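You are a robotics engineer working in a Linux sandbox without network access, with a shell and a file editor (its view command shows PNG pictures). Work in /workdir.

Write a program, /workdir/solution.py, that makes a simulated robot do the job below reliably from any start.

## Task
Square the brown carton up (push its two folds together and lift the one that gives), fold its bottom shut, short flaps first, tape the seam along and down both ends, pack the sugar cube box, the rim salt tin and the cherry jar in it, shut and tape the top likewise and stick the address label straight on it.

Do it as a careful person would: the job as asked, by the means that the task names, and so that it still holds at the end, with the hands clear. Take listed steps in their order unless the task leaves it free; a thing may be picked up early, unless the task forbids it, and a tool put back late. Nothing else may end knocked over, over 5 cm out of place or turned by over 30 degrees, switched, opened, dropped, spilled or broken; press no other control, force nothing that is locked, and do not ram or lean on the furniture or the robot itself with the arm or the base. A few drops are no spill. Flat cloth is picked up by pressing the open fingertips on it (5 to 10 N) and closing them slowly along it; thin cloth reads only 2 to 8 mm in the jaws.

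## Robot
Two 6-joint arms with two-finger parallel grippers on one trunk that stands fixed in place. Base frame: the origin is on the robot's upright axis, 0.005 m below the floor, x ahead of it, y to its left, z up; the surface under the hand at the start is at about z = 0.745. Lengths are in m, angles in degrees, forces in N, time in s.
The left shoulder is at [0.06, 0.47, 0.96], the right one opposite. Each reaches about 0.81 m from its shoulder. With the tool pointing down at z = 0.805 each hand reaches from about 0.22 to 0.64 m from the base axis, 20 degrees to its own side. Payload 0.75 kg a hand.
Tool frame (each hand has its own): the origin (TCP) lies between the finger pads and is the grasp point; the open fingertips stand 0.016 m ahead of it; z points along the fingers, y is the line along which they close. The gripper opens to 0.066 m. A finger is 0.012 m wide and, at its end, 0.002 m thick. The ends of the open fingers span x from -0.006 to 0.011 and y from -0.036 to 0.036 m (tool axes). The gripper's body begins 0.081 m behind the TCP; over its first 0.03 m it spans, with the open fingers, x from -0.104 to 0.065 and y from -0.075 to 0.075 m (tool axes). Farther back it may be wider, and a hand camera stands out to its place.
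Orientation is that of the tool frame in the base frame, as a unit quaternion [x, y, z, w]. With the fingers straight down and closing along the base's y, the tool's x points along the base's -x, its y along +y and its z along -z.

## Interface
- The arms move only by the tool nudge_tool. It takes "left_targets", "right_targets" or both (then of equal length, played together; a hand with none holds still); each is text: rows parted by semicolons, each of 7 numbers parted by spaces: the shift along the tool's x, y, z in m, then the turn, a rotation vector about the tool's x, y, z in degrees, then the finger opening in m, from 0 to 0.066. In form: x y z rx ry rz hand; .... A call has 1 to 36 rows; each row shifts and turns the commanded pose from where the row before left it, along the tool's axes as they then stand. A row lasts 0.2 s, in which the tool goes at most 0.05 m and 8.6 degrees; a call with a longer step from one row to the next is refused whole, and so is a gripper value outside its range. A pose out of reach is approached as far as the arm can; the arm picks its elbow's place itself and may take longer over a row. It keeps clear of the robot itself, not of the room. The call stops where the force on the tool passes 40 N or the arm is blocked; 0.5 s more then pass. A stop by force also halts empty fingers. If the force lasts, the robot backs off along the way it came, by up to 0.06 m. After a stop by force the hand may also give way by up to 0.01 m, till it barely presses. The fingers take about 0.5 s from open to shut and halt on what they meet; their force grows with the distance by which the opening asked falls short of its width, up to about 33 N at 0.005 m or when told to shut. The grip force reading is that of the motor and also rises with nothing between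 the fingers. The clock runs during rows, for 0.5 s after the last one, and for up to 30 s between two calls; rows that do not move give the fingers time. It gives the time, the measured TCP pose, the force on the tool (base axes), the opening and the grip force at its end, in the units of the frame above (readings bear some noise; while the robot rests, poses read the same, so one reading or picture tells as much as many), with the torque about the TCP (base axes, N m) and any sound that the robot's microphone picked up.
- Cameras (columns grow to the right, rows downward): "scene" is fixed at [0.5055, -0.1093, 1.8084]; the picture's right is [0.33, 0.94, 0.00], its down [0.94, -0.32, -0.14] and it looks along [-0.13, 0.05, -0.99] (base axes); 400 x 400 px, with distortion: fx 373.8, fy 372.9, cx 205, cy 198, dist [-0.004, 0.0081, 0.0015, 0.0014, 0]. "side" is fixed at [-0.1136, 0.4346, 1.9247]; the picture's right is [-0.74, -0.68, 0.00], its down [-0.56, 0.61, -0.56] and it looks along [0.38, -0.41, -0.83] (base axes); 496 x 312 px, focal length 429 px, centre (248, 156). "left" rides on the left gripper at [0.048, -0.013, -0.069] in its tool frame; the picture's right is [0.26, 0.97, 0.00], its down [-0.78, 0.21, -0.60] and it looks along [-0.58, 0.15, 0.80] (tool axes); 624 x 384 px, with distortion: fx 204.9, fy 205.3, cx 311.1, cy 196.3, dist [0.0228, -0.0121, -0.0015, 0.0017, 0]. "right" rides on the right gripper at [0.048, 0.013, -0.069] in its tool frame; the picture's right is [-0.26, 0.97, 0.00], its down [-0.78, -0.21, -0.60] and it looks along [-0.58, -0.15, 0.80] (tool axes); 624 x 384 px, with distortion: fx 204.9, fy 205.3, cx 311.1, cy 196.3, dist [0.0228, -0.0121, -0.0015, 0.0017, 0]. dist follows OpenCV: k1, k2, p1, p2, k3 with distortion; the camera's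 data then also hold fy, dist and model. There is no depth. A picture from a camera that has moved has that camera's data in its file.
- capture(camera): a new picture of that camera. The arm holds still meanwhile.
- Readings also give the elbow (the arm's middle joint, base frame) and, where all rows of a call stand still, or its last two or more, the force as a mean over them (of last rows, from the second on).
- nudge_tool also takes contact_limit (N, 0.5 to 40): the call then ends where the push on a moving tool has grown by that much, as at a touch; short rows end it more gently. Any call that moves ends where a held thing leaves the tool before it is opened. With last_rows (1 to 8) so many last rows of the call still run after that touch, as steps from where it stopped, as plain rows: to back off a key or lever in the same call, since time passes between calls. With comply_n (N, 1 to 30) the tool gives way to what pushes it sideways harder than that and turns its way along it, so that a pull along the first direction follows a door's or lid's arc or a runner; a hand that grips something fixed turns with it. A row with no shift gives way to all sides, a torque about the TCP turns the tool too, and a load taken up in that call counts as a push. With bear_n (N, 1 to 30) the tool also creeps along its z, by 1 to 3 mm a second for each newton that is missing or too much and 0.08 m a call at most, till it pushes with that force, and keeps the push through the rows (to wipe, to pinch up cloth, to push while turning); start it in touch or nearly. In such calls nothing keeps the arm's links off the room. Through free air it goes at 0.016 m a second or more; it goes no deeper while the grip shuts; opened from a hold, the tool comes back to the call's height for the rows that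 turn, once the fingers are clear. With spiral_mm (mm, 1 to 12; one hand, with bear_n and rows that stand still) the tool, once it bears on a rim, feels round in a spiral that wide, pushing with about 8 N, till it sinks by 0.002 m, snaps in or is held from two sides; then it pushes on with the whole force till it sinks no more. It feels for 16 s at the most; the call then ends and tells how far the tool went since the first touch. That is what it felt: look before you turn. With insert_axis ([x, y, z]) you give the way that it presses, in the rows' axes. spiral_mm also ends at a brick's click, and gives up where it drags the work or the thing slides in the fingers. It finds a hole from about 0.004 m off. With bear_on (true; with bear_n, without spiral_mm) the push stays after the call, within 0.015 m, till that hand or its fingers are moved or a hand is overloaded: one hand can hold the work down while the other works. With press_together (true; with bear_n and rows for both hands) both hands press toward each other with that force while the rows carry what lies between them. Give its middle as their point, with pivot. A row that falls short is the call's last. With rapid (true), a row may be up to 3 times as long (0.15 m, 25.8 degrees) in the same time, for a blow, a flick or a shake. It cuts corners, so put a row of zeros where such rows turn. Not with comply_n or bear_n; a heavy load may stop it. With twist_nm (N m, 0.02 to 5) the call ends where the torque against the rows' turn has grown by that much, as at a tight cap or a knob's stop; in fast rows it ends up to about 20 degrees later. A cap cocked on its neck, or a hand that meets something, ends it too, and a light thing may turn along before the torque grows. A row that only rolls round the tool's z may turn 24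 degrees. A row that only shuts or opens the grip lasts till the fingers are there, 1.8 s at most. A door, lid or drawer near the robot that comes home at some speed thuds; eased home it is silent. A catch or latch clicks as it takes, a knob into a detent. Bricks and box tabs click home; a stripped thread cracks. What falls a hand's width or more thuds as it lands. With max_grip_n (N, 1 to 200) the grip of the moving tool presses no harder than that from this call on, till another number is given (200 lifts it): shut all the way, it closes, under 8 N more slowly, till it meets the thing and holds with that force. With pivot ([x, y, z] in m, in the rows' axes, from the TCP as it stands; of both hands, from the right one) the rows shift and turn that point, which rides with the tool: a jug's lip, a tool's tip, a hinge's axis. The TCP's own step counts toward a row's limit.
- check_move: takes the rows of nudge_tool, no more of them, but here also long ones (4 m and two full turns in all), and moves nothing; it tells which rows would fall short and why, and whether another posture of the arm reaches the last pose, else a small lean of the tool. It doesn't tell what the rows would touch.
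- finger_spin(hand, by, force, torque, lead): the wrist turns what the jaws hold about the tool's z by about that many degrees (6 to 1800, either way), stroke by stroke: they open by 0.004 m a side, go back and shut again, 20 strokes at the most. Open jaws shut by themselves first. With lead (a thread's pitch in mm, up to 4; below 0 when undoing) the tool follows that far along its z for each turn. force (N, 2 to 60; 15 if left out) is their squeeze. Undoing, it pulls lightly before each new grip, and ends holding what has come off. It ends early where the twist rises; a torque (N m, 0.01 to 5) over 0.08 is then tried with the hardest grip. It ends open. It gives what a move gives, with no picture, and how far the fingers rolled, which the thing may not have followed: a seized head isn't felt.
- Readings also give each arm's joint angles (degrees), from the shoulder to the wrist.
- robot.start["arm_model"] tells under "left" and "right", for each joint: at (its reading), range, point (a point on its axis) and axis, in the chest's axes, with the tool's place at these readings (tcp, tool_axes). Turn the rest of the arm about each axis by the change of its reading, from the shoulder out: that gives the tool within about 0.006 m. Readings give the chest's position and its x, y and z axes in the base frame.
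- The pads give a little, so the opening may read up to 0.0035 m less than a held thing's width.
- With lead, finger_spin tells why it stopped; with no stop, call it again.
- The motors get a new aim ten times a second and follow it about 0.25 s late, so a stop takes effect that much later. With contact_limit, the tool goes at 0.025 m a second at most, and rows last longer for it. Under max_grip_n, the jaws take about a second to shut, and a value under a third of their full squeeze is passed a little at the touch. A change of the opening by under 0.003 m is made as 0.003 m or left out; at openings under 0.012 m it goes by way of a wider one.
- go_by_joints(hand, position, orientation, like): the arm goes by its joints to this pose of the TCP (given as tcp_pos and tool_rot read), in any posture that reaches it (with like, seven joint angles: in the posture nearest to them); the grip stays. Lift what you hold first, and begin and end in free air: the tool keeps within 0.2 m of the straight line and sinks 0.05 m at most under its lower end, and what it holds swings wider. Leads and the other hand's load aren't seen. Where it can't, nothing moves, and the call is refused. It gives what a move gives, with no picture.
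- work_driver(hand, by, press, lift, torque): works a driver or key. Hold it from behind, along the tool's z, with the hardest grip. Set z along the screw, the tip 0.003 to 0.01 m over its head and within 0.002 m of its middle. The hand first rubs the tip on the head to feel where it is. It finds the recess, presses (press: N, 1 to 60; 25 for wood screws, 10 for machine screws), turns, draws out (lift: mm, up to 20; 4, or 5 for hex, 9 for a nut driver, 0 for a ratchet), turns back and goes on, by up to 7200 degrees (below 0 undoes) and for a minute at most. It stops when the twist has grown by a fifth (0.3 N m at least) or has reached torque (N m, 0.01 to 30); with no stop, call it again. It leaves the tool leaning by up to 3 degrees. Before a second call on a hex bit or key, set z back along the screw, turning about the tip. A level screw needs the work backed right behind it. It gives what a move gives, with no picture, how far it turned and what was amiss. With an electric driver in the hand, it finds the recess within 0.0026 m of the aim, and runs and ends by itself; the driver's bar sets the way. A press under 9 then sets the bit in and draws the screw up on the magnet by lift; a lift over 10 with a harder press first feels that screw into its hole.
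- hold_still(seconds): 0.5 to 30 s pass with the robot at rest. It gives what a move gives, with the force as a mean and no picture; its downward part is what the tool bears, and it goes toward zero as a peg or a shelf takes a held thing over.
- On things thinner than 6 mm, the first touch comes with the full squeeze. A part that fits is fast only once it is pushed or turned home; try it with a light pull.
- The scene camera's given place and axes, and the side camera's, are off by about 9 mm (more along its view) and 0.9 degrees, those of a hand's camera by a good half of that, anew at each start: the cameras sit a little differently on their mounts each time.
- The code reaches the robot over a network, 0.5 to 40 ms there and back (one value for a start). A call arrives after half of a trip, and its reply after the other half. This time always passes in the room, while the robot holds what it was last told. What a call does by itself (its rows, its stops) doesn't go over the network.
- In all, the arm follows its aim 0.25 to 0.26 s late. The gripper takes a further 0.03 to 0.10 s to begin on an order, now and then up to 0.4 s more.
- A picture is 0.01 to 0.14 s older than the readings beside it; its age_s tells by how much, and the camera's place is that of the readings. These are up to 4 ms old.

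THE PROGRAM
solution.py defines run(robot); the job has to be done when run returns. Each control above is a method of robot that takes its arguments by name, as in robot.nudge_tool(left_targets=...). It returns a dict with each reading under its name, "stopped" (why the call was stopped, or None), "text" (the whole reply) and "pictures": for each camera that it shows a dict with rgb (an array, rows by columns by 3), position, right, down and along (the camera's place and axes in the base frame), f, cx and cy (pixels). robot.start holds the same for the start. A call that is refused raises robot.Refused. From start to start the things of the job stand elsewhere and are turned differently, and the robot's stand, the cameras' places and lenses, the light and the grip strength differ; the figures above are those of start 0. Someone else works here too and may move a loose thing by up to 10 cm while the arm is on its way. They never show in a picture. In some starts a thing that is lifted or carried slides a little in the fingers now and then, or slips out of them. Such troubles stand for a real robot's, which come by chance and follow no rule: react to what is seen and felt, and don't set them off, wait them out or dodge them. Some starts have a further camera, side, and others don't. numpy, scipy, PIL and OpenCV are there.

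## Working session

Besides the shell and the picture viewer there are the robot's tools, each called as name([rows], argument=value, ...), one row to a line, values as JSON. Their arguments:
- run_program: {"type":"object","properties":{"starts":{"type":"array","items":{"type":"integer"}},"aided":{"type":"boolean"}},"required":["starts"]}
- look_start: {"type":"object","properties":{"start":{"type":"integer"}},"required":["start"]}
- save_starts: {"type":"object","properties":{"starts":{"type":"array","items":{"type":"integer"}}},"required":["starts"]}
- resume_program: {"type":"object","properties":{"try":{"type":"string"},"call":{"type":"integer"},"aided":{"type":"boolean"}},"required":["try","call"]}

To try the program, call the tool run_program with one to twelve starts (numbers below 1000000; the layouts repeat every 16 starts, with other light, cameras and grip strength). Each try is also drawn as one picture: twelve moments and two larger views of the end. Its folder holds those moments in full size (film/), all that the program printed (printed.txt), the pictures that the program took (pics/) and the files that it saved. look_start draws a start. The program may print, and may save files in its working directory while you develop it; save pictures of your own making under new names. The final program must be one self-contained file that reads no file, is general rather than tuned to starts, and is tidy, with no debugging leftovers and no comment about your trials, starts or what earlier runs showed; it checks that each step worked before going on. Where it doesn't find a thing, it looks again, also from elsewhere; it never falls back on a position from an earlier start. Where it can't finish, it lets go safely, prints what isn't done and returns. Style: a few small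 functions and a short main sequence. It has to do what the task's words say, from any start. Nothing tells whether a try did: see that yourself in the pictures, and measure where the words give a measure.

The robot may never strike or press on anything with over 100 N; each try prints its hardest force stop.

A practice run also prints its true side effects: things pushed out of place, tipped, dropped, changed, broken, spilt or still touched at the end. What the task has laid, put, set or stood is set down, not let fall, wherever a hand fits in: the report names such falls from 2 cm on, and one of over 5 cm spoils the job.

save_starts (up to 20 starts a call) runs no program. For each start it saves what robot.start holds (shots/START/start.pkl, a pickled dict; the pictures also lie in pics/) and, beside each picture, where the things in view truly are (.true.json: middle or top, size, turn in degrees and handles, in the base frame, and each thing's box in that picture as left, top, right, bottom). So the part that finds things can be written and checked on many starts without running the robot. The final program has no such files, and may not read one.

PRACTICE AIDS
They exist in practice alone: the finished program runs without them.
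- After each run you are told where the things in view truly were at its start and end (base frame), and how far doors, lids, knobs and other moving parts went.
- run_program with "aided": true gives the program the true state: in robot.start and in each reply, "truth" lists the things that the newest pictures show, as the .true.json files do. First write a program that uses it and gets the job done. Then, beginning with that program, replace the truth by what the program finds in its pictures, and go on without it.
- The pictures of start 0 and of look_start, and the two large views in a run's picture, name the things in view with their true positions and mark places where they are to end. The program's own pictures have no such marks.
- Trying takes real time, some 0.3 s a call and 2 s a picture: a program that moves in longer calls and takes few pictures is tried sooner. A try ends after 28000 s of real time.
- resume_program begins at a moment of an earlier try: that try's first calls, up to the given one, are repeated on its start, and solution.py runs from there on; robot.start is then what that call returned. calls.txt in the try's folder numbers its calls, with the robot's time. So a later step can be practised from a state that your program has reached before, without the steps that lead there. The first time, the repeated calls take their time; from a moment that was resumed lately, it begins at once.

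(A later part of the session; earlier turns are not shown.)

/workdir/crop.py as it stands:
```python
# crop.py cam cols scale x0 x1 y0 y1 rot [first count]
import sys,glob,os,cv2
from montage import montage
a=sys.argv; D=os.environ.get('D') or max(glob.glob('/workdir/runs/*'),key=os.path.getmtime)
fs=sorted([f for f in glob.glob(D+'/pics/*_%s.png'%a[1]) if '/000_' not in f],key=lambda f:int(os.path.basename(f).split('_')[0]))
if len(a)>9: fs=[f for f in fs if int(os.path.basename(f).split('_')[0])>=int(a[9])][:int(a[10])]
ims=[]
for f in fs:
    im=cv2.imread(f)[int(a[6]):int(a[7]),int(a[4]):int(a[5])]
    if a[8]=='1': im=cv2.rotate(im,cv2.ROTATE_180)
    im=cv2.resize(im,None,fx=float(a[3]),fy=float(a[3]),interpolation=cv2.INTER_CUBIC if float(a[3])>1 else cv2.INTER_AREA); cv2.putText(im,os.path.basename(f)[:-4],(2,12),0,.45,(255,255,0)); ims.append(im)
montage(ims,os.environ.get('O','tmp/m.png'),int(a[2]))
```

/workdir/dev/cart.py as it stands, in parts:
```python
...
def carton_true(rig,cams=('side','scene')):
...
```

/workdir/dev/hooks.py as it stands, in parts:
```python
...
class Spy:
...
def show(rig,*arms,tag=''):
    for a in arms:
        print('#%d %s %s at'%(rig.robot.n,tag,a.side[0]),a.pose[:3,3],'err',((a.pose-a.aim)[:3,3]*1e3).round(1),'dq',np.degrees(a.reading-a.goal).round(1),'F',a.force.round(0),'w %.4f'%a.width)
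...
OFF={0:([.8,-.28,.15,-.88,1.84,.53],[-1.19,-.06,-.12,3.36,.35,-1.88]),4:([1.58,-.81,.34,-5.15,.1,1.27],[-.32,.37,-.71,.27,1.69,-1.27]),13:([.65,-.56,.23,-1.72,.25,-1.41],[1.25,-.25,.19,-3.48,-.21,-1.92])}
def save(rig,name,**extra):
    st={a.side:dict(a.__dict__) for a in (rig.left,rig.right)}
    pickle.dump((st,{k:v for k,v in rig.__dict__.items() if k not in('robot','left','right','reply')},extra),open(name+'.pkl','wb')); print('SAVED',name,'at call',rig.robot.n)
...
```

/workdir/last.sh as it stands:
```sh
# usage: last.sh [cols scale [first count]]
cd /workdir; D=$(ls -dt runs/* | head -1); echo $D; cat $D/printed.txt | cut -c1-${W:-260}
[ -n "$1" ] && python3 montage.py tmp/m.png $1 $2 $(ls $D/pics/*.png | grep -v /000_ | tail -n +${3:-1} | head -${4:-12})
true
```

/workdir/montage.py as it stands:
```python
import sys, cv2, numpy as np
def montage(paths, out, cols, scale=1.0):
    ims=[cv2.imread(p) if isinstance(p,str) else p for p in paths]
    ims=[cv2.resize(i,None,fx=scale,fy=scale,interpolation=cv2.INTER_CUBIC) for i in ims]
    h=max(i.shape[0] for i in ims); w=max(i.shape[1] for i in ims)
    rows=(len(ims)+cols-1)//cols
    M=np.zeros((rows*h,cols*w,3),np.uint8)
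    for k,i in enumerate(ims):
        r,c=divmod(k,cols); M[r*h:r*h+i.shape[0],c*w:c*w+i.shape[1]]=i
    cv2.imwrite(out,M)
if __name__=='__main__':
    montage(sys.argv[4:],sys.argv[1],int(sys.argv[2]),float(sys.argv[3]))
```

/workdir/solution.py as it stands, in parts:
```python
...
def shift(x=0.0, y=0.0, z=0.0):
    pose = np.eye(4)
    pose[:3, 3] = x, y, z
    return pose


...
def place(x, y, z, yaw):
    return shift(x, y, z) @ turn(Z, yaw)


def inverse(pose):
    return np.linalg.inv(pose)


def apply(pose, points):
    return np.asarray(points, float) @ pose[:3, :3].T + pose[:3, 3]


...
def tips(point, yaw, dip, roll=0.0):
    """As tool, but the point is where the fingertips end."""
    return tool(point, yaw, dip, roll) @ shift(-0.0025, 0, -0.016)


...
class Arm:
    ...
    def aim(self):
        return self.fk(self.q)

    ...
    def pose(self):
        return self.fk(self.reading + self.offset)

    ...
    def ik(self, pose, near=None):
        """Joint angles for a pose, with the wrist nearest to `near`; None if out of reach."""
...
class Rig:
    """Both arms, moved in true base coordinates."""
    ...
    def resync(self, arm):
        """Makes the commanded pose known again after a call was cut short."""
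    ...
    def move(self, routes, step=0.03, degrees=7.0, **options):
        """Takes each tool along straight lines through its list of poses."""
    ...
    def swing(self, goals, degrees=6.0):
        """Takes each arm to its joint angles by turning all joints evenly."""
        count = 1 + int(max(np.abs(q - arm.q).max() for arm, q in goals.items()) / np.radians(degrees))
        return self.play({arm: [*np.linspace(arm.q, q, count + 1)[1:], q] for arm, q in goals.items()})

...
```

```bash
cd /workdir; cat >> dev/hooks.py <<'E'
import builtins
def print(*a,**k):
    if '/runs/' in os.getcwd():
        with open('log.txt','a') as f: builtins.print(*a,**k,file=f)
    else: builtins.print(*a,**k)
E
sed -i 's#cat $D/printed.txt#cat $D/log.txt $D/printed.txt 2>/dev/null#' last.sh
cat > dev/e11.py <<'E'
def run(robot):
    rig=Rig(Spy(robot)); L,R=rig.left,rig.right
    L.offset,R.offset=np.radians(OFF[4]); rig.resync(L); rig.resync(R)
    C=place(.401,-.137,.742,2)
    def theta():
        T={t['name']:t for t in rig.robot.capture(camera='side')['truth']}; t=T['brown carton back wall']; return round(180-t['now'],1),round(t['pivot'][2]-.742,3)
    for lr,ld,lw in ((-90,80,.0),(0,80,.03)):
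        l=lambda y,z: C@tips([-.02,y,z],-84,ld,lr)
        L.grip=lw; rig.swing({L:L.ik(l(.14,.12))}); rig.move({L:[l(.14,.02),l(.14,0),l(.13,0)]})
        for roll,d,z,w in ((0,55,0,.05),(0,55,.006,.05),(0,45,0,.05),(0,68,0,.05),(0,80,0,.05),(0,92,0,.05),(90,92,0,0),(90,75,0,0),(90,60,0,0),(90,50,.008,0)):
            r=lambda y,h: C@tips([-.02,y,h],90,d,roll)
            R.grip=w
            if R.aim[2,3]>.9: rig.swing({R:R.ik(r(-.315,.15))})
            rig.move({R:[r(-.315,.03),r(-.315,z)]}); h=(inverse(C)@R.pose@shift(.0025,0,.016))[2,3]
            y=-.287; rig.move({R:[r(y,h)]},step=.008); out=[]
            for i in range(4):
                f=-R.force[1]
                if f>10.5: break
                y+=(12-f)/1400; rig.move({R:[r(y,h)]},step=.008)
            rig.move({R:[r(y+.001,h+.02)]},step=.008)
            print('L',lr,ld,'R',roll,d,z,'h %.4f y %.4f F %.1f'%(h,y,-R.force[1]),theta())
            rig.move({R:[r(y,h),r(-.315,h),r(-.315,.03)]},step=.01)
        rig.move({L:[l(.135,.12)]})
E
cat src/*.py dev/hooks.py dev/cart.py dev/e11.py > solution.py
```

```text
(no output)
```

run_program(starts=[4], aided=true)

```text
start 4: the program ran to its end; ended at 201 s after 145 calls; force stops 0; side effects: none; picture: runs/021_start4/film.png
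truly, at the start (base frame, m): brown carton middle [0.401, -0.137, 0.744], turned -88.0 degrees; sugar cube box middle [0.337, 0.19, 0.759], turned 132.0 degrees; brown carton inside top [0.352, -0.139, 0.831], turned -88.0 degrees; rim salt tin middle [0.296, 0.061, 0.759], turned 123.0 degrees; cherry jar middle [0.429, 0.044, 0.772], turned 159.0 degrees; address label middle [0.541, 0.134, 0.817], turned -113.0 degrees; brown carton left bottom flap middle [0.305, -0.105, 0.751], turned to 0.0 degrees (shut 90.0, open 0.0); brown carton front bottom flap middle [0.302, -0.14, 0.744], turned to 0.0 degrees (shut 90.0, open 0.0); brown carton left wall middle [0.4, -0.102, 0.751], turned to 2.0 degrees (shut 90.0, open 0.0); brown carton back bottom flap middle [0.307, -0.31, 0.754], turned to 0.0 degrees (shut 90.0, open 0.0); brown carton back wall middle [0.406, -0.307, 0.754], turned to 178.0 degrees (shut 90.0, open 0.0); brown carton left top flap middle [0.495, -0.099, 0.751], turned to 0.0 degrees (shut 90.0, open 0.0); label feeder middle [0.565, 0.123, 0.78], turned -113.0 degrees; brown carton front top flap middle [0.5, -0.134, 0.744], turned to 0.0 degrees (shut 90.0, open 0.0); brown carton back top flap middle [0.505, -0.304, 0.754], turned to 0.0 degrees (shut 90.0, open 0.0)
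truly, at the end (base frame, m): brown carton middle [0.41, -0.13, 0.744], turned -85.0 degrees; sugar cube box middle [0.337, 0.19, 0.759], turned 132.0 degrees; brown carton inside top [0.361, -0.134, 0.831], turned -85.0 degrees; rim salt tin middle [0.296, 0.061, 0.759], turned 123.0 degrees; cherry jar middle [0.432, 0.046, 0.772], turned 157.0 degrees; address label middle [0.541, 0.134, 0.817], turned -113.0 degrees; brown carton right wall middle [0.427, -0.334, 0.747], turned to 2.0 degrees (shut 90.0, open 0.0); red tape gun middle [0.472, -0.562, 0.771], turned 12.0 degrees; brown carton right bottom flap middle [0.332, -0.342, 0.747], turned to -0.1 degrees (shut 90.0, open 0.0); brown carton left wall middle [0.407, -0.095, 0.751], turned to 2.0 degrees (shut 90.0, open 0.0); brown carton back wall middle [0.424, -0.299, 0.754], turned to 178.0 degrees (shut 90.0, open 0.0); brown carton back bottom flap middle [0.325, -0.307, 0.754], turned to 0.4 degrees (shut 90.0, open 0.0); brown carton left bottom flap middle [0.313, -0.102, 0.751], turned to 0.0 degrees (shut 90.0, open 0.0); brown carton left top flap middle [0.502, -0.087, 0.751], turned to 0.0 degrees (shut 90.0, open 0.0); brown carton front bottom flap middle [0.312, -0.138, 0.744], turned to 0.1 degrees (shut 90.0, open 0.0); brown carton back top flap middle [0.522, -0.291, 0.754], turned to 0.2 degrees (shut 90.0, open 0.0)
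truly, parts that move: brown carton left bottom flap turns from 90 (shut) to 0 (open) degrees: 0 at the start, 0 to 0 on the way, 0 at the end; brown carton front bottom flap turns from 90 (shut) to 0 (open) degrees: 0 at the start, 0 to 0.1 on the way, 0.1 at the end; brown carton left wall turns from 90 (shut) to 0 (open) degrees: 2 at the start, 2 to 2 on the way, 2 at the end; brown carton back bottom flap turns from 90 (shut) to 0 (open) degrees: 0 at the start, 0 to 0.4 on the way, 0.4 at the end; brown carton back wall turns from 90 (shut) to 0 (open) degrees: 178 at the start, 178 to 178 on the way, 178 at the end; brown carton left top flap turns from 90 (shut) to 0 (open) degrees: 0 at the start, 0 to 0 on the way, 0 at the end; brown carton front top flap turns from 90 (shut) to 0 (open) degrees: 0 at the start, 0 to 0 on the way, -0 at the end; brown carton back top flap turns from 90 (shut) to 0 (open) degrees: 0 at the start, 0 to 0.2 on the way, 0.2 at the end
```

```bash
cd /workdir; W=130 ./last.sh
```

```text
runs/021_start4
L -90 80 R 0 55 0 h 0.0035 y -0.2794 F 10.4 (2.0, 0.027)
L -90 80 R 0 55 0.006 h 0.0057 y -0.2810 F 9.6 (2.0, 0.029)
L -90 80 R 0 45 0 h 0.0048 y -0.2807 F 7.9 (2.0, 0.03)
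L -90 80 R 0 68 0 h 0.0025 y -0.2780 F 10.1 (2.0, 0.03)
L -90 80 R 0 80 0 h 0.0015 y -0.2765 F 12.8 (2.0, 0.029)
L -90 80 R 0 92 0 h 0.0006 y -0.2838 F 8.5 (2.0, 0.03)
L -90 80 R 90 92 0 h 0.0001 y -0.2804 F 10.3 (2.0, 0.03)
L -90 80 R 90 75 0 h 0.0001 y -0.2771 F 9.9 (2.0, 0.029)
L -90 80 R 90 60 0 h 0.0008 y -0.2751 F 9.4 (2.0, 0.028)
L -90 80 R 90 50 0.008 h 0.0070 y -0.2773 F 9.9 (2.0, 0.028)
L 0 80 R 0 55 0 h 0.0037 y -0.2841 F 11.3 (2.0, 0.027)
L 0 80 R 0 55 0.006 h 0.0044 y -0.2846 F 10.0 (2.0, 0.027)
L 0 80 R 0 45 0 h 0.0044 y -0.2821 F 10.1 (2.0, 0.031)
L 0 80 R 0 68 0 h 0.0028 y -0.2818 F 9.6 (2.0, 0.031)
L 0 80 R 0 80 0 h 0.0015 y -0.2828 F 8.3 (2.0, 0.029)
L 0 80 R 0 92 0 h 0.0006 y -0.2870 F 9.3 (2.0, 0.03)
L 0 80 R 90 92 0 h 0.0002 y -0.2870 F 8.1 (2.0, 0.03)
L 0 80 R 90 75 0 h 0.0006 y -0.2806 F 10.4 (2.0, 0.029)
L 0 80 R 90 60 0 h 0.0006 y -0.2790 F 10.3 (2.0, 0.03)
L 0 80 R 90 50 0.008 h 0.0081 y -0.2803 F 9.0 (2.0, 0.029)
```

```bash
cd /workdir; cat > dev/e10.py <<'E'
def run(robot):
    rig=Rig(Spy(robot)); L,R=rig.left,rig.right
    L.offset,R.offset=np.radians(OFF[4]); rig.resync(L); rig.resync(R)
    C=place(.401,-.137,.742,2); L.grip=.03; R.grip=.05
    l=lambda y,z,d=80: C@tips([-.02,y,z],-90,d)
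    r=lambda y,z,d=45: C@tips([-.02,y,z],90,d)
    def where():
        show(rig,L,R); K=carton_true(rig,('side',)); t=np.radians(rig.theta)
        print('      s',[round(apply(inverse(K)@a.pose,[.0025,0,.016])[1]/np.sin(t)+.085,3) for a in (L,R)])
    rig.swing({L:L.ik(l(.135,.12)),R:R.ik(r(-.315,.2,70))})
    rig.move({L:[l(.135,.02),l(.133,0)],R:[r(-.31,.02,55),r(-.31,0.002,55)]})
    def arc(a,rad=.172,d=55): return r(-.109-rad*np.cos(np.radians(a)),.002+rad*np.sin(np.radians(a)),d)
    for a,rad in ((0,.167),(6,.166),(12,.166),(20,.166),(35,.168),(50,.169)):
        rig.move({R:[arc(a,rad)]},step=.008); where()
    if rig.theta<20: return
    C=shift(-.04,-.10)@C
    rig.move({L:[l(.133,.002,65)],R:[arc(50,.169)]},step=.008); where()
    for a,d in ((65,60),(80,54)):
        rig.move({L:[l(.133,.006,d)],R:[arc(a,.169,45)]},step=.008); where()
    save(rig,'s80',C=C)
    def up(p): return l(-.109+.24*np.cos(np.radians(p)),.006+.24*np.sin(np.radians(p)),np.interp(p,[0,20,50],[54,35,15]))
    for p in (5,12,24,36,48,60,70):
        rig.move({L:[up(p)],R:[arc(80,.169,np.interp(p,[0,40],[45,15]))]},step=.008); where()
    save(rig,'over',C=C)
    for p in (55,40,25,10,0):
        rig.move({L:[up(p)],R:[arc(80,.169,15)]},step=.008); where()
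    for a in (70,60,50): rig.move({R:[arc(a,.172,15)]},step=.008); where()
E
cat src/*.py dev/hooks.py dev/cart.py dev/e10.py > solution.py
```

```text
(no output)
```

run_program(starts=[4], aided=true)

```text
start 4: the program ran to its end; ended at 56 s after 52 calls; force stops 0; side effects: none; picture: runs/022_start4/film.png
truly, at the start (base frame, m): brown carton middle [0.401, -0.137, 0.744], turned -88.0 degrees; sugar cube box middle [0.337, 0.19, 0.759], turned 132.0 degrees; brown carton inside top [0.352, -0.139, 0.831], turned -88.0 degrees; rim salt tin middle [0.296, 0.061, 0.759], turned 123.0 degrees; cherry jar middle [0.429, 0.044, 0.772], turned 159.0 degrees; address label middle [0.541, 0.134, 0.817], turned -113.0 degrees; brown carton left bottom flap middle [0.305, -0.105, 0.751], turned to 0.0 degrees (shut 90.0, open 0.0); brown carton front bottom flap middle [0.302, -0.14, 0.744], turned to 0.0 degrees (shut 90.0, open 0.0); brown carton left wall middle [0.4, -0.102, 0.751], turned to 2.0 degrees (shut 90.0, open 0.0); brown carton back bottom flap middle [0.307, -0.31, 0.754], turned to 0.0 degrees (shut 90.0, open 0.0); brown carton back wall middle [0.406, -0.307, 0.754], turned to 178.0 degrees (shut 90.0, open 0.0); brown carton left top flap middle [0.495, -0.099, 0.751], turned to 0.0 degrees (shut 90.0, open 0.0); label feeder middle [0.565, 0.123, 0.78], turned -113.0 degrees; brown carton front top flap middle [0.5, -0.134, 0.744], turned to 0.0 degrees (shut 90.0, open 0.0); brown carton back top flap middle [0.505, -0.304, 0.754], turned to 0.0 degrees (shut 90.0, open 0.0)
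truly, at the end (base frame, m): brown carton middle [0.366, -0.201, 0.865], turned -88.0 degrees; sugar cube box middle [0.337, 0.19, 0.759], turned 132.0 degrees; brown carton inside top [0.319, -0.289, 0.875], turned -88.0 degrees; rim salt tin middle [0.296, 0.061, 0.759], turned 123.0 degrees; cherry jar middle [0.436, 0.049, 0.772], turned 161.0 degrees; address label middle [0.541, 0.134, 0.817], turned -113.0 degrees; brown carton back wall middle [0.371, -0.375, 0.865], turned to 97.0 degrees (shut 90.0, open 0.0); brown carton back bottom flap middle [0.273, -0.378, 0.865], turned to 0.0 degrees (shut 90.0, open 0.0); brown carton back top flap middle [0.47, -0.372, 0.865], turned to 0.0 degrees (shut 90.0, open 0.0); brown carton front bottom flap middle [0.267, -0.204, 0.865], turned to 0.1 degrees (shut 90.0, open 0.0); brown carton front top flap middle [0.465, -0.198, 0.865], turned to -0.0 degrees (shut 90.0, open 0.0); red tape gun middle [0.472, -0.561, 0.771], turned 12.0 degrees; brown carton right wall middle [0.369, -0.303, 0.744], turned to 83.0 degrees (shut 90.0, open 0.0); brown carton right bottom flap middle [0.274, -0.305, 0.744], turned to -0.0 degrees (shut 90.0, open 0.0); brown carton left wall middle [0.368, -0.273, 0.986], turned to 83.0 degrees (shut 90.0, open 0.0); brown carton left bottom flap middle [0.273, -0.276, 0.986], turned to 0.0 degrees (shut 90.0, open 0.0)
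truly, parts that move: brown carton left bottom flap turns from 90 (shut) to 0 (open) degrees: 0 at the start, 0 to 0 on the way, 0 at the end; brown carton front bottom flap turns from 90 (shut) to 0 (open) degrees: 0 at the start, 0 to 0.1 on the way, 0.1 at the end; brown carton left wall turns from 90 (shut) to 0 (open) degrees: 2 at the start, 2 to 135 on the way, 83 at the end; brown carton back bottom flap turns from 90 (shut) to 0 (open) degrees: 0 at the start, 0 to 0 on the way, 0 at the end; brown carton back wall turns from 90 (shut) to 0 (open) degrees: 178 at the start, 45 to 178 on the way, 97 at the end; brown carton left top flap turns from 90 (shut) to 0 (open) degrees: 0 at the start, 0 to 0 on the way, 0 at the end; brown carton front top flap turns from 90 (shut) to 0 (open) degrees: 0 at the start, 0 to 0.1 on the way, -0 at the end; brown carton back top flap turns from 90 (shut) to 0 (open) degrees: 0 at the start, 0 to 0 on the way, 0 at the end
```

```bash
cd /workdir; ./last.sh | sed 's/dq \[[^]]*\]//; s/res.*//; s/ at \[[^]]*\]//; s/ w 0.*//' | tr -s ' ' | awk '/^#.* l /{printf "\n"} {printf "%s",$0}'; python3 crop.py side 7 .9 130 370 60 312 0 20 14
```

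```text
runs/022_start4
#5 l err [ 4.1 -1.9 4.4] F [-4. 10. 8.]#5 r err [ 3.8 -10.8 2.4] F [ 11. -16. -6.] K [ 0.406 -0.214 0.749] yaw -88.7 tilt 90.0 th 2.0  s [np.float64(0.011), np.float64(0.006)]
#7 l err [ 4.1 -1.9 4.4] F [-5. 10. 8.]#7 r err [ 2.6 -11. 0.3] F [ 10. -14. -10.] K [ 0.406 -0.213 0.755] yaw -88.6 tilt 90.0 th 6.4  s [np.float64(0.008), np.float64(0.136)]
#9 l err [ 4.7 -1.1 4.3] F [-4. 11. 8.]#9 r err [ 1.9 -11.3 0.8] F [ 9. -14. -9.] K [ 0.406 -0.212 0.764] yaw -88.7 tilt 90.0 th 12.3  s [np.float64(0.001), np.float64(0.157)]
#11 l err [ 4.6 -0.4 3.8] F [-4. 10. 7.]#11 r err [ 1.5 -10.5 1.5] F [ 10. -14. -7.] K [ 0.406 -0.208 0.775] yaw -88.7 tilt 89.9 th 20.4  s [np.float64(0.0), np.float64(0.161)]
#13 l err [5.7 0.3 3.8] F [-2. 9. 7.]#13 r err [ 3. -7.8 2.1] F [-0. -8. -6.] K [ 0.407 -0.198 0.795] yaw -88.7 tilt 89.9 th 35.6  s [np.float64(-0.0), np.float64(0.165)]
#15 l err [5.7 0.3 3.8] F [-1. 8. 6.]#15 r err [ 3.3 -4.5 3.9] F [-2. -4. -7.] K [ 0.406 -0.182 0.813] yaw -88.7 tilt 90.1 th 51.8  s [np.float64(-0.0), np.float64(0.167)]
#17 l err [6.9 3.6 1.9] F [-9. 25. 8.]#17 r err [ 0.3 -1.8 2.8] F [12. -6. -3.] K [ 0.368 -0.278 0.814] yaw -88.4 tilt 90.0 th 51.8  s [np.float64(-0.003), np.float64(0.167)]
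#19 l err [ 4.5 3.4 -1.5] F [ 10. -14. -7.]#19 r err [-0.1 -1.5 2.7] F [11. -7. -2.] K [ 0.366 -0.259 0.825] yaw -88.3 tilt 90.0 th 67.0  s [np.float64(-0.003), np.float64(0.168)]
#21 l err [ 4.6 3.7 -0.5] F [ 11. -13. -6.]#21 r err [ 0.7 -1.3 2.6] F [12. -7. -1.] K [ 0.365 -0.238 0.832] yaw -88.2 tilt 90.0 th 82.2  s [np.float64(-0.004), np.float64(0.17)]SAVED s80 at call 22
#23 l err [ 1.7 5.2 -8.6] F [ 11. -16. -12.]#23 r err [0.7 0.3 1.9] F [ 2. -2. 11.] K [ 0.364 -0.237 0.839] yaw -87.8 tilt 90.0 th 85.9  s [np.float64(-0.004), np.float64(0.169)]
#25 l err [ 2. 3.6 -7. ] F [ 10. -13. -11.]#25 r err [0.3 1.3 1.9] F [ 1. -2. 10.] K [ 0.365 -0.239 0.854] yaw -87.8 tilt 90.0 th 93.7  s [np.float64(-0.004), np.float64(0.169)]
#27 l err [ 1. 2.2 -6.3] F [ 9. -15. -11.]#27 r err [-0. -0.2 0.2] F [ 2. -0. 6.] K [ 0.364 -0.247 0.879] yaw -87.7 tilt 90.0 th 105.8  s [np.float64(-0.005), np.float64(0.17)]
#29 l err [ 1. 0.6 -3.7] F [ 0. 1. -8.]#29 r err [ 1.1 -0.7 0.2] F [-10. 3. 4.] K [ 0.365 -0.261 0.902] yaw -88.0 tilt 90.0 th 117.7  s [np.float64(-0.005), np.float64(0.171)]
#31 l err [ 1. -0.2 1.7] F [-7. 14. 4.]#31 r err [ 2.1 -1.7 0.3] F [-4. 1. 3.] K [ 0.366 -0.279 0.922] yaw -88.6 tilt 89.6 th 129.0  s [np.float64(-0.004), np.float64(0.174)]
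#33 l err [10.4 3.9 15.9] F [-9. 29. 9.]#33 r err [ 4.5 -8.8 -1.8] F [ -7. -11. -2.] K [ 0.374 -0.302 0.941] yaw -93.6 tilt 88.6 th 135.0  s [np.float64(-0.004), np.float64(0.176)]
#35 l err [4.2 1.9 9.4] F [-11. 20. 5.]#35 r err [ 3.1 -3.2 -0.8] F [-3. -2. 0.] K [ 0.369 -0.311 0.916] yaw 108.9 tilt 86.9 th 135.0  s [np.float64(-0.001), np.float64(0.18)]SAVED over at call 36
#37 l err [ 1.8 1. -1.2] F [ 10. -19. -8.]#37 r err [ 3.1 -2.6 -0.3] F [-3. -0. 1.] K [ 0.369 -0.292 0.895] yaw -88.0 tilt 90.0 th 108.9  s [np.float64(-0.003), np.float64(0.176)]
#39 l err [-0. 1.2 -1. ] F [ 9. -16. -8.]#39 r err [ 2.9 -2.1 -0.3] F [-2. -0. 2.] K [ 0.369 -0.288 0.865] yaw -88.5 tilt 90.0 th 83.0  s [np.float64(-0.038), np.float64(0.18)]
#41 l err [ 1.7 1.5 -1. ] F [ 3. -5. -4.]#41 r err [ 2.9 -2.1 -0.3] F [-3. 0. 2.] K [ 0.369 -0.288 0.865] yaw -88.5 tilt 90.0 th 83.0  s [np.float64(-0.078), np.float64(0.18)]
#43 l err [-0.6 -0.4 1.8] F [-7. 12. 6.]#43 r err [ 2.9 -2.1 -0.3] F [-3. 0. 2.] K [ 0.369 -0.288 0.865] yaw -88.5 tilt 90.0 th 83.0  s [np.float64(-0.102), np.float64(0.18)]
#45 l err [ 1.4 -1.3 3. ] F [-10. 16. 5.]#45 r err [ 2.9 -2.1 -0.3] F [-2. -1. 1.] K [ 0.369 -0.288 0.865] yaw -88.5 tilt 90.0 th 83.0  s [np.float64(-0.109), np.float64(0.18)]
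#47 l err [ 1.4 -1.3 3. ] F [-9. 16. 5.]#47 r err [ 0.1 -0. -0.3] F [-10. 6. 4.] K [ 0.369 -0.288 0.865] yaw -88.5 tilt 90.0 th 83.0  s [np.float64(-0.109), np.float64(0.207)]
#49 l err [ 1.4 -1.3 3. ] F [-8. 16. 5.]#49 r err [-0.2 -0.2 -0.2] F [-9. 7. 4.] K [ 0.369 -0.288 0.865] yaw -88.5 tilt 90.0 th 83.0  s [np.float64(-0.109), np.float64(0.233)]
#51 l err [ 1.4 -1.3 3. ] F [-10. 16. 4.]#51 r err [-0.4 0.5 0.3] F [-8. 8. 4.] K [ 0.369 -0.288 0.865] yaw -88.5 tilt 90.0 th 83.0  s [np.float64(-0.109), np.float64(0.254)]
```

View /workdir/tmp/m.png

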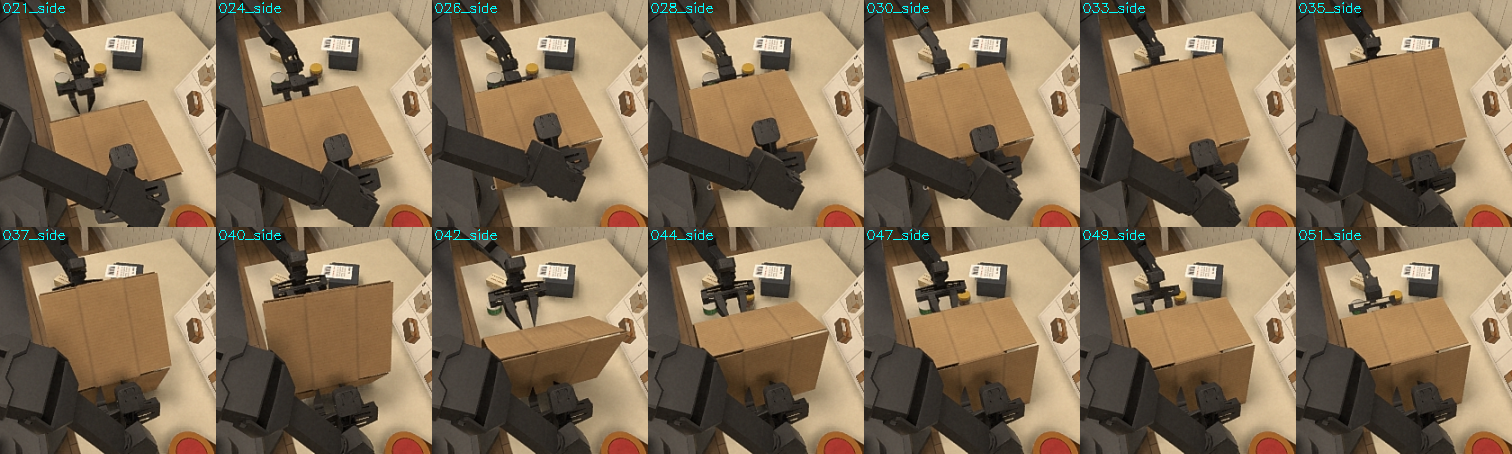

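```bash
cd /workdir && ls && ls src dev runs && cat src/10_core.py
```

```text
crop.py
dev
last.sh
montage.py
pics
runs
shots
solution.py
src
start0
tmp
dev:
an1.py
an2.py
an3.py
an4.py
an5.py
an6.py
cart.py
e1.py
e10.py
e11.py
e2.py
e3.py
e4.py
e5.py
e6.py
e7.py
e8.py
e9.py
gunlib.py
hooks.py
kin.py
lib.py
lib0.py
top.py
vis0.py

runs:
002_start0
003_start2
004_start2
005_start0
005_start13
005_start4
006_start4
007_start4
008_start4
009_start4
010_start4
011_start4
012_start4
013_start4
014_start4
015_start4
016_start4
017_start4
018_start4
019_start4
020_start4
021_start4
022_start4

src:
10_core.py
20_view.py
"""Erects a flat carton, tapes its bottom, packs three goods, tapes its top and labels it."""
import itertools

import cv2
import numpy as np
from scipy.ndimage import map_coordinates
from scipy.optimize import least_squares
from scipy.spatial.transform import Rotation

X, Y, Z = np.eye(3)
OPEN = 0.066


class Failed(Exception):
    """A step did not work and cannot be mended."""


# ---------------------------------------------------------------- geometry

def unit(v):
    return np.asarray(v, float) / np.linalg.norm(v)


def shift(x=0.0, y=0.0, z=0.0):
    pose = np.eye(4)
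    pose[:3, 3] = x, y, z
    return pose


def turn(axis, degrees, about=(0.0, 0.0, 0.0)):
    pose = np.eye(4)
    pose[:3, :3] = cv2.Rodrigues(unit(axis) * np.radians(degrees))[0]
    pose[:3, 3] = about - pose[:3, :3] @ about
    return pose


def twist(six):
    """The pose given by a shift and a rotation vector."""
    pose = shift(*six[:3])
    pose[:3, :3] = cv2.Rodrigues(np.array(six[3:], float))[0]
    return pose


def place(x, y, z, yaw):
    return shift(x, y, z) @ turn(Z, yaw)


def inverse(pose):
    return np.linalg.inv(pose)


def apply(pose, points):
    return np.asarray(points, float) @ pose[:3, :3].T + pose[:3, 3]


def rotvec(pose):
    return Rotation.from_matrix(pose[:3, :3]).as_rotvec()


def yaw_of(pose):
    return np.degrees(np.arctan2(pose[1, 0], pose[0, 0]))


def wrap(degrees, period=360.0):
    return (degrees + period / 2) % period - period / 2


def heading(yaw, dip=0.0):
    """Unit vector with this bearing that points so many degrees below level."""
    yaw, dip = np.radians([yaw, dip])
    return np.array([np.cos(yaw) * np.cos(dip), np.sin(yaw) * np.cos(dip), -np.sin(dip)])


def tool(point, yaw, dip, roll=0.0):
    """Tool pose whose fingers point along heading(yaw, dip); at roll 0 they close level."""
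    return shift(*point) @ turn(Z, yaw) @ turn(Y, 90 + dip) @ turn(Z, roll)


def tips(point, yaw, dip, roll=0.0):
    """As tool, but the point is where the fingertips end."""
    return tool(point, yaw, dip, roll) @ shift(-0.0025, 0, -0.016)


def between(a, b, share):
    pose = a @ twist(np.r_[0, 0, 0, rotvec(inverse(a) @ b) * share])
    pose[:3, 3] = a[:3, 3] + share * (b[:3, 3] - a[:3, 3])
    return pose


def apart(a, b):
    """Distance and angle between two poses."""
    step = inverse(a) @ b
    return np.linalg.norm(step[:3, 3]), np.degrees(np.linalg.norm(rotvec(step)))


# ---------------------------------------------------------------- arms

UPPER_ARM, FOREARM, HAND = np.array([0.05955, 0.0, 0.3]), 0.3, 0.1997
JOINT_LOW = np.radians([-170, -98, 12, -171, -101, -171])
JOINT_HIGH = np.radians([170, 69.5, 170, 171, 122, 171])
FRICTION = np.radians([0.17, 1.12, 0.55, 0.2, 0.25, 0.2])
SAG = np.radians([0, 0.2, 0.125, 0.8, 0.45, 0])
STIFFNESS = np.array([200.0, 120.0, 200.0, 60.0, 60.0, 30.0])


def spin(axis, angle):
    c, s = np.cos(angle), np.sin(angle)
    return np.array([[[1, 0, 0], [0, c, -s], [0, s, c]],
                     [[c, 0, s], [0, 1, 0], [-s, 0, c]],
                     [[c, -s, 0], [s, c, 0], [0, 0, 1]]][axis])


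class Arm:
    """Kinematics and servo model of one arm. Joint angles are true ones: reading plus offset."""

    def __init__(self, side, start):
        self.side = side
        self.shoulder = np.add(start["chest position"], start["arm_model"][side]["point"][1])
        self.offset = np.zeros(6)
        self.mount = np.zeros(6)
        self.trim = np.zeros(6)
        self.load = (0.0, np.zeros(3))
        self.grip = OPEN
        self.read(start)
        self.restart(self.fk(self.reading))

    def read(self, reply):
        angles = np.radians(np.delete(reply[self.side + "_joint angles"], 2))
        self.reading = angles * ([-1, 1, 1, -1, 1, -1] if self.side == "left" else 1)
        self.width = reply[self.side + "_grip_width"]
        self.force = np.array(reply[self.side + "_wrist_force"])

    def restart(self, sent):
        self.sent, self.goal, self.drift = sent, self.reading.copy(), np.zeros(6)

    @property
    def q(self):
        return self.goal + self.offset

    @property
    def aim(self):
        return self.fk(self.q)

    @property
    def pose(self):
        return self.fk(self.reading + self.offset)

    def chain(self, q):
        """Tool pose, a point on each joint's axis, and the axes."""
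        waist = spin(2, q[0])
        elbow = self.shoulder + waist @ spin(1, q[1]) @ UPPER_ARM
        fore = waist @ spin(1, q[1] + q[2] - np.pi / 2)
        wrist = elbow + FOREARM * fore[:, 0]
        hand = fore @ spin(0, q[3]) @ spin(1, q[4])
        pose = shift(*(wrist + HAND * hand[:, 0]))
        pose[:3, :3] = hand @ spin(0, q[5]) @ spin(1, np.pi / 2)
        points = np.array([self.shoulder, self.shoulder, elbow, wrist, wrist, wrist])
        return pose, points, np.array([Z, waist[:, 1], waist[:, 1], fore[:, 0], hand[:, 1], hand[:, 0]])

    def fk(self, q):
        return self.chain(q)[0]

    def ik(self, pose, near=None):
        """Joint angles for a pose, with the wrist nearest to `near`; None if out of reach."""
        near = self.q if near is None else near
        wrist = pose[:3, 3] - HAND * pose[:3, 2] - self.shoulder
        out, span, upper = np.hypot(*wrist[:2]), np.linalg.norm(wrist), np.linalg.norm(UPPER_ARM)
        if not 0.1 < span < upper + FOREARM:
            return None
        lean = np.arctan2(out, wrist[2]) - np.arccos((upper ** 2 + span ** 2 - FOREARM ** 2) / (2 * upper * span))
        a, b = np.arctan2(wrist[1], wrist[0]), lean - np.arctan2(UPPER_ARM[0], UPPER_ARM[2])
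        c = np.arctan2(out - upper * np.sin(lean), wrist[2] - upper * np.cos(lean)) - b
        m = (spin(2, a) @ spin(1, b + c - np.pi / 2)).T @ pose[:3, :3] @ spin(1, -np.pi / 2)
        both = np.array([[a, b, c, np.arctan2(s * m[1, 0], -s * m[2, 0]), s * np.arccos(np.clip(m[0, 0], -1, 1)),
                          np.arctan2(s * m[0, 1], s * m[0, 2])] for s in (1, -1)])
        both = near + wrap(both - near, 2 * np.pi)
        q = both[np.abs(both - near).sum(1).argmin()]
        return q if np.all((q - self.offset > JOINT_LOW) & (q - self.offset < JOINT_HIGH)) else None

    def order(self, q):
        """The pose to command so that the joints come to rest at q despite friction and weight."""
        pose, points, axes = self.chain(q)
        elbow, wrist = points[2], points[3]
        links = [(0.79, 0.25 * self.shoulder + 0.75 * elbow, 2), (0.73, 0.38 * elbow + 0.62 * wrist, 3),
                 (0.67, apply(pose, [-0.01, 0, -0.114]), 6)]

        def torque(mass, centre, joints=6):
            return 9.81 * mass * np.sum(np.cross(points - centre, Z) * axes, 1) * (np.arange(6) < joints)

        self.drift = np.clip(self.drift + (q - self.q) / np.radians(0.1), -1, 1)
        self.goal = q - self.offset
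        sag = SAG * sum(torque(*link) for link in links) + torque(self.load[0], apply(pose, self.load[1])) / STIFFNESS
        return self.fk(np.minimum(self.goal + self.drift * FRICTION - sag + self.trim, JOINT_HIGH + 0.007))

    def rows(self, order, count):
        """Rows of nudge_tool that take the commanded pose to `order`."""
        start, rows = self.sent, []
        for i in range(count):
            step = inverse(self.sent) @ between(start, order, (i + 1) / count)
            rows.append(" ".join("%.6f" % v for v in (*step[:3, 3], *np.degrees(rotvec(step)), self.grip)))
            self.sent = self.sent @ step
        return rows


class Rig:
    """Both arms, moved in true base coordinates."""

    def __init__(self, robot):
        self.robot = robot
        self.left, self.right = Arm("left", robot.start), Arm("right", robot.start)
        self.reply = robot.start

    def note(self, reply):
        self.reply = reply
        self.left.read(reply)
        self.right.read(reply)

    def wait(self, seconds=0.5):
        self.note(self.robot.hold_still(seconds=seconds))

    def play(self, paths, **options):
        """Runs joint paths of equal length together. False if the robot cut them short."""
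        rows = {arm: [] for arm in paths}
        for step in zip(*paths.values()):
            orders = {arm: arm.order(q) for arm, q in zip(paths, step)}
            count = 1 + int(max(max(np.divide(apart(arm.sent, orders[arm]), (0.049, 8.5))) for arm in paths))
            for arm in paths:
                rows[arm] += arm.rows(orders[arm], count)
        for i in range(0, max(map(len, rows.values())), 36):
            targets = {arm.side + "_targets": ";".join(rows[arm][i:i + 36]) for arm in paths}
            self.note(self.robot.nudge_tool(**targets, **options))
            if self.reply["stopped"] or "out of reach" in self.reply["text"]:
                for arm in paths:
                    self.resync(arm)
                return False
        return True

    def resync(self, arm):
        """Makes the commanded pose known again after a call was cut short."""
        arm.restart(None)
        arm.sent = arm.order(arm.q)
        try:
            self.note(self.robot.go_by_joints(hand=arm.side, position=arm.sent[:3, 3].tolist(),
                                              orientation=Rotation.from_matrix(arm.sent[:3, :3]).as_quat().tolist(),
                                              like=self.reply[arm.side + "_joint angles"]))
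        except self.robot.Refused:
            pass

    def move(self, routes, step=0.03, degrees=7.0, **options):
        """Takes each tool along straight lines through its list of poses."""
        paths = {arm: [arm.q] for arm in routes}
        last = {arm: arm.aim for arm in routes}
        for goals in zip(*routes.values()):
            count = 1 + int(max(max(np.divide(apart(last[arm], goal), (step, degrees)))
                                for arm, goal in zip(routes, goals)))
            for arm, goal in zip(routes, goals):
                for i in range(count):
                    q = arm.ik(between(last[arm], goal, (i + 1) / count), paths[arm][-1])
                    if q is None:
                        raise Failed("the %s arm does not reach" % arm.side)
                    paths[arm].append(q)
                last[arm] = goal
        return self.play({arm: path[1:] + path[-1:] for arm, path in paths.items()}, **options)

    def swing(self, goals, degrees=6.0):
        """Takes each arm to its joint angles by turning all joints evenly."""
        count = 1 + int(max(np.abs(q - arm.q).max() for arm, q in goals.items()) / np.radians(degrees))
        return self.play({arm: [*np.linspace(arm.q, q, count + 1)[1:], q] for arm, q in goals.items()})

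    def jaws(self, widths, force=200):
        for arm, width in widths.items():
            arm.grip = width
        return self.play({arm: [arm.q] * 3 for arm in widths}, max_grip_n=force)
```

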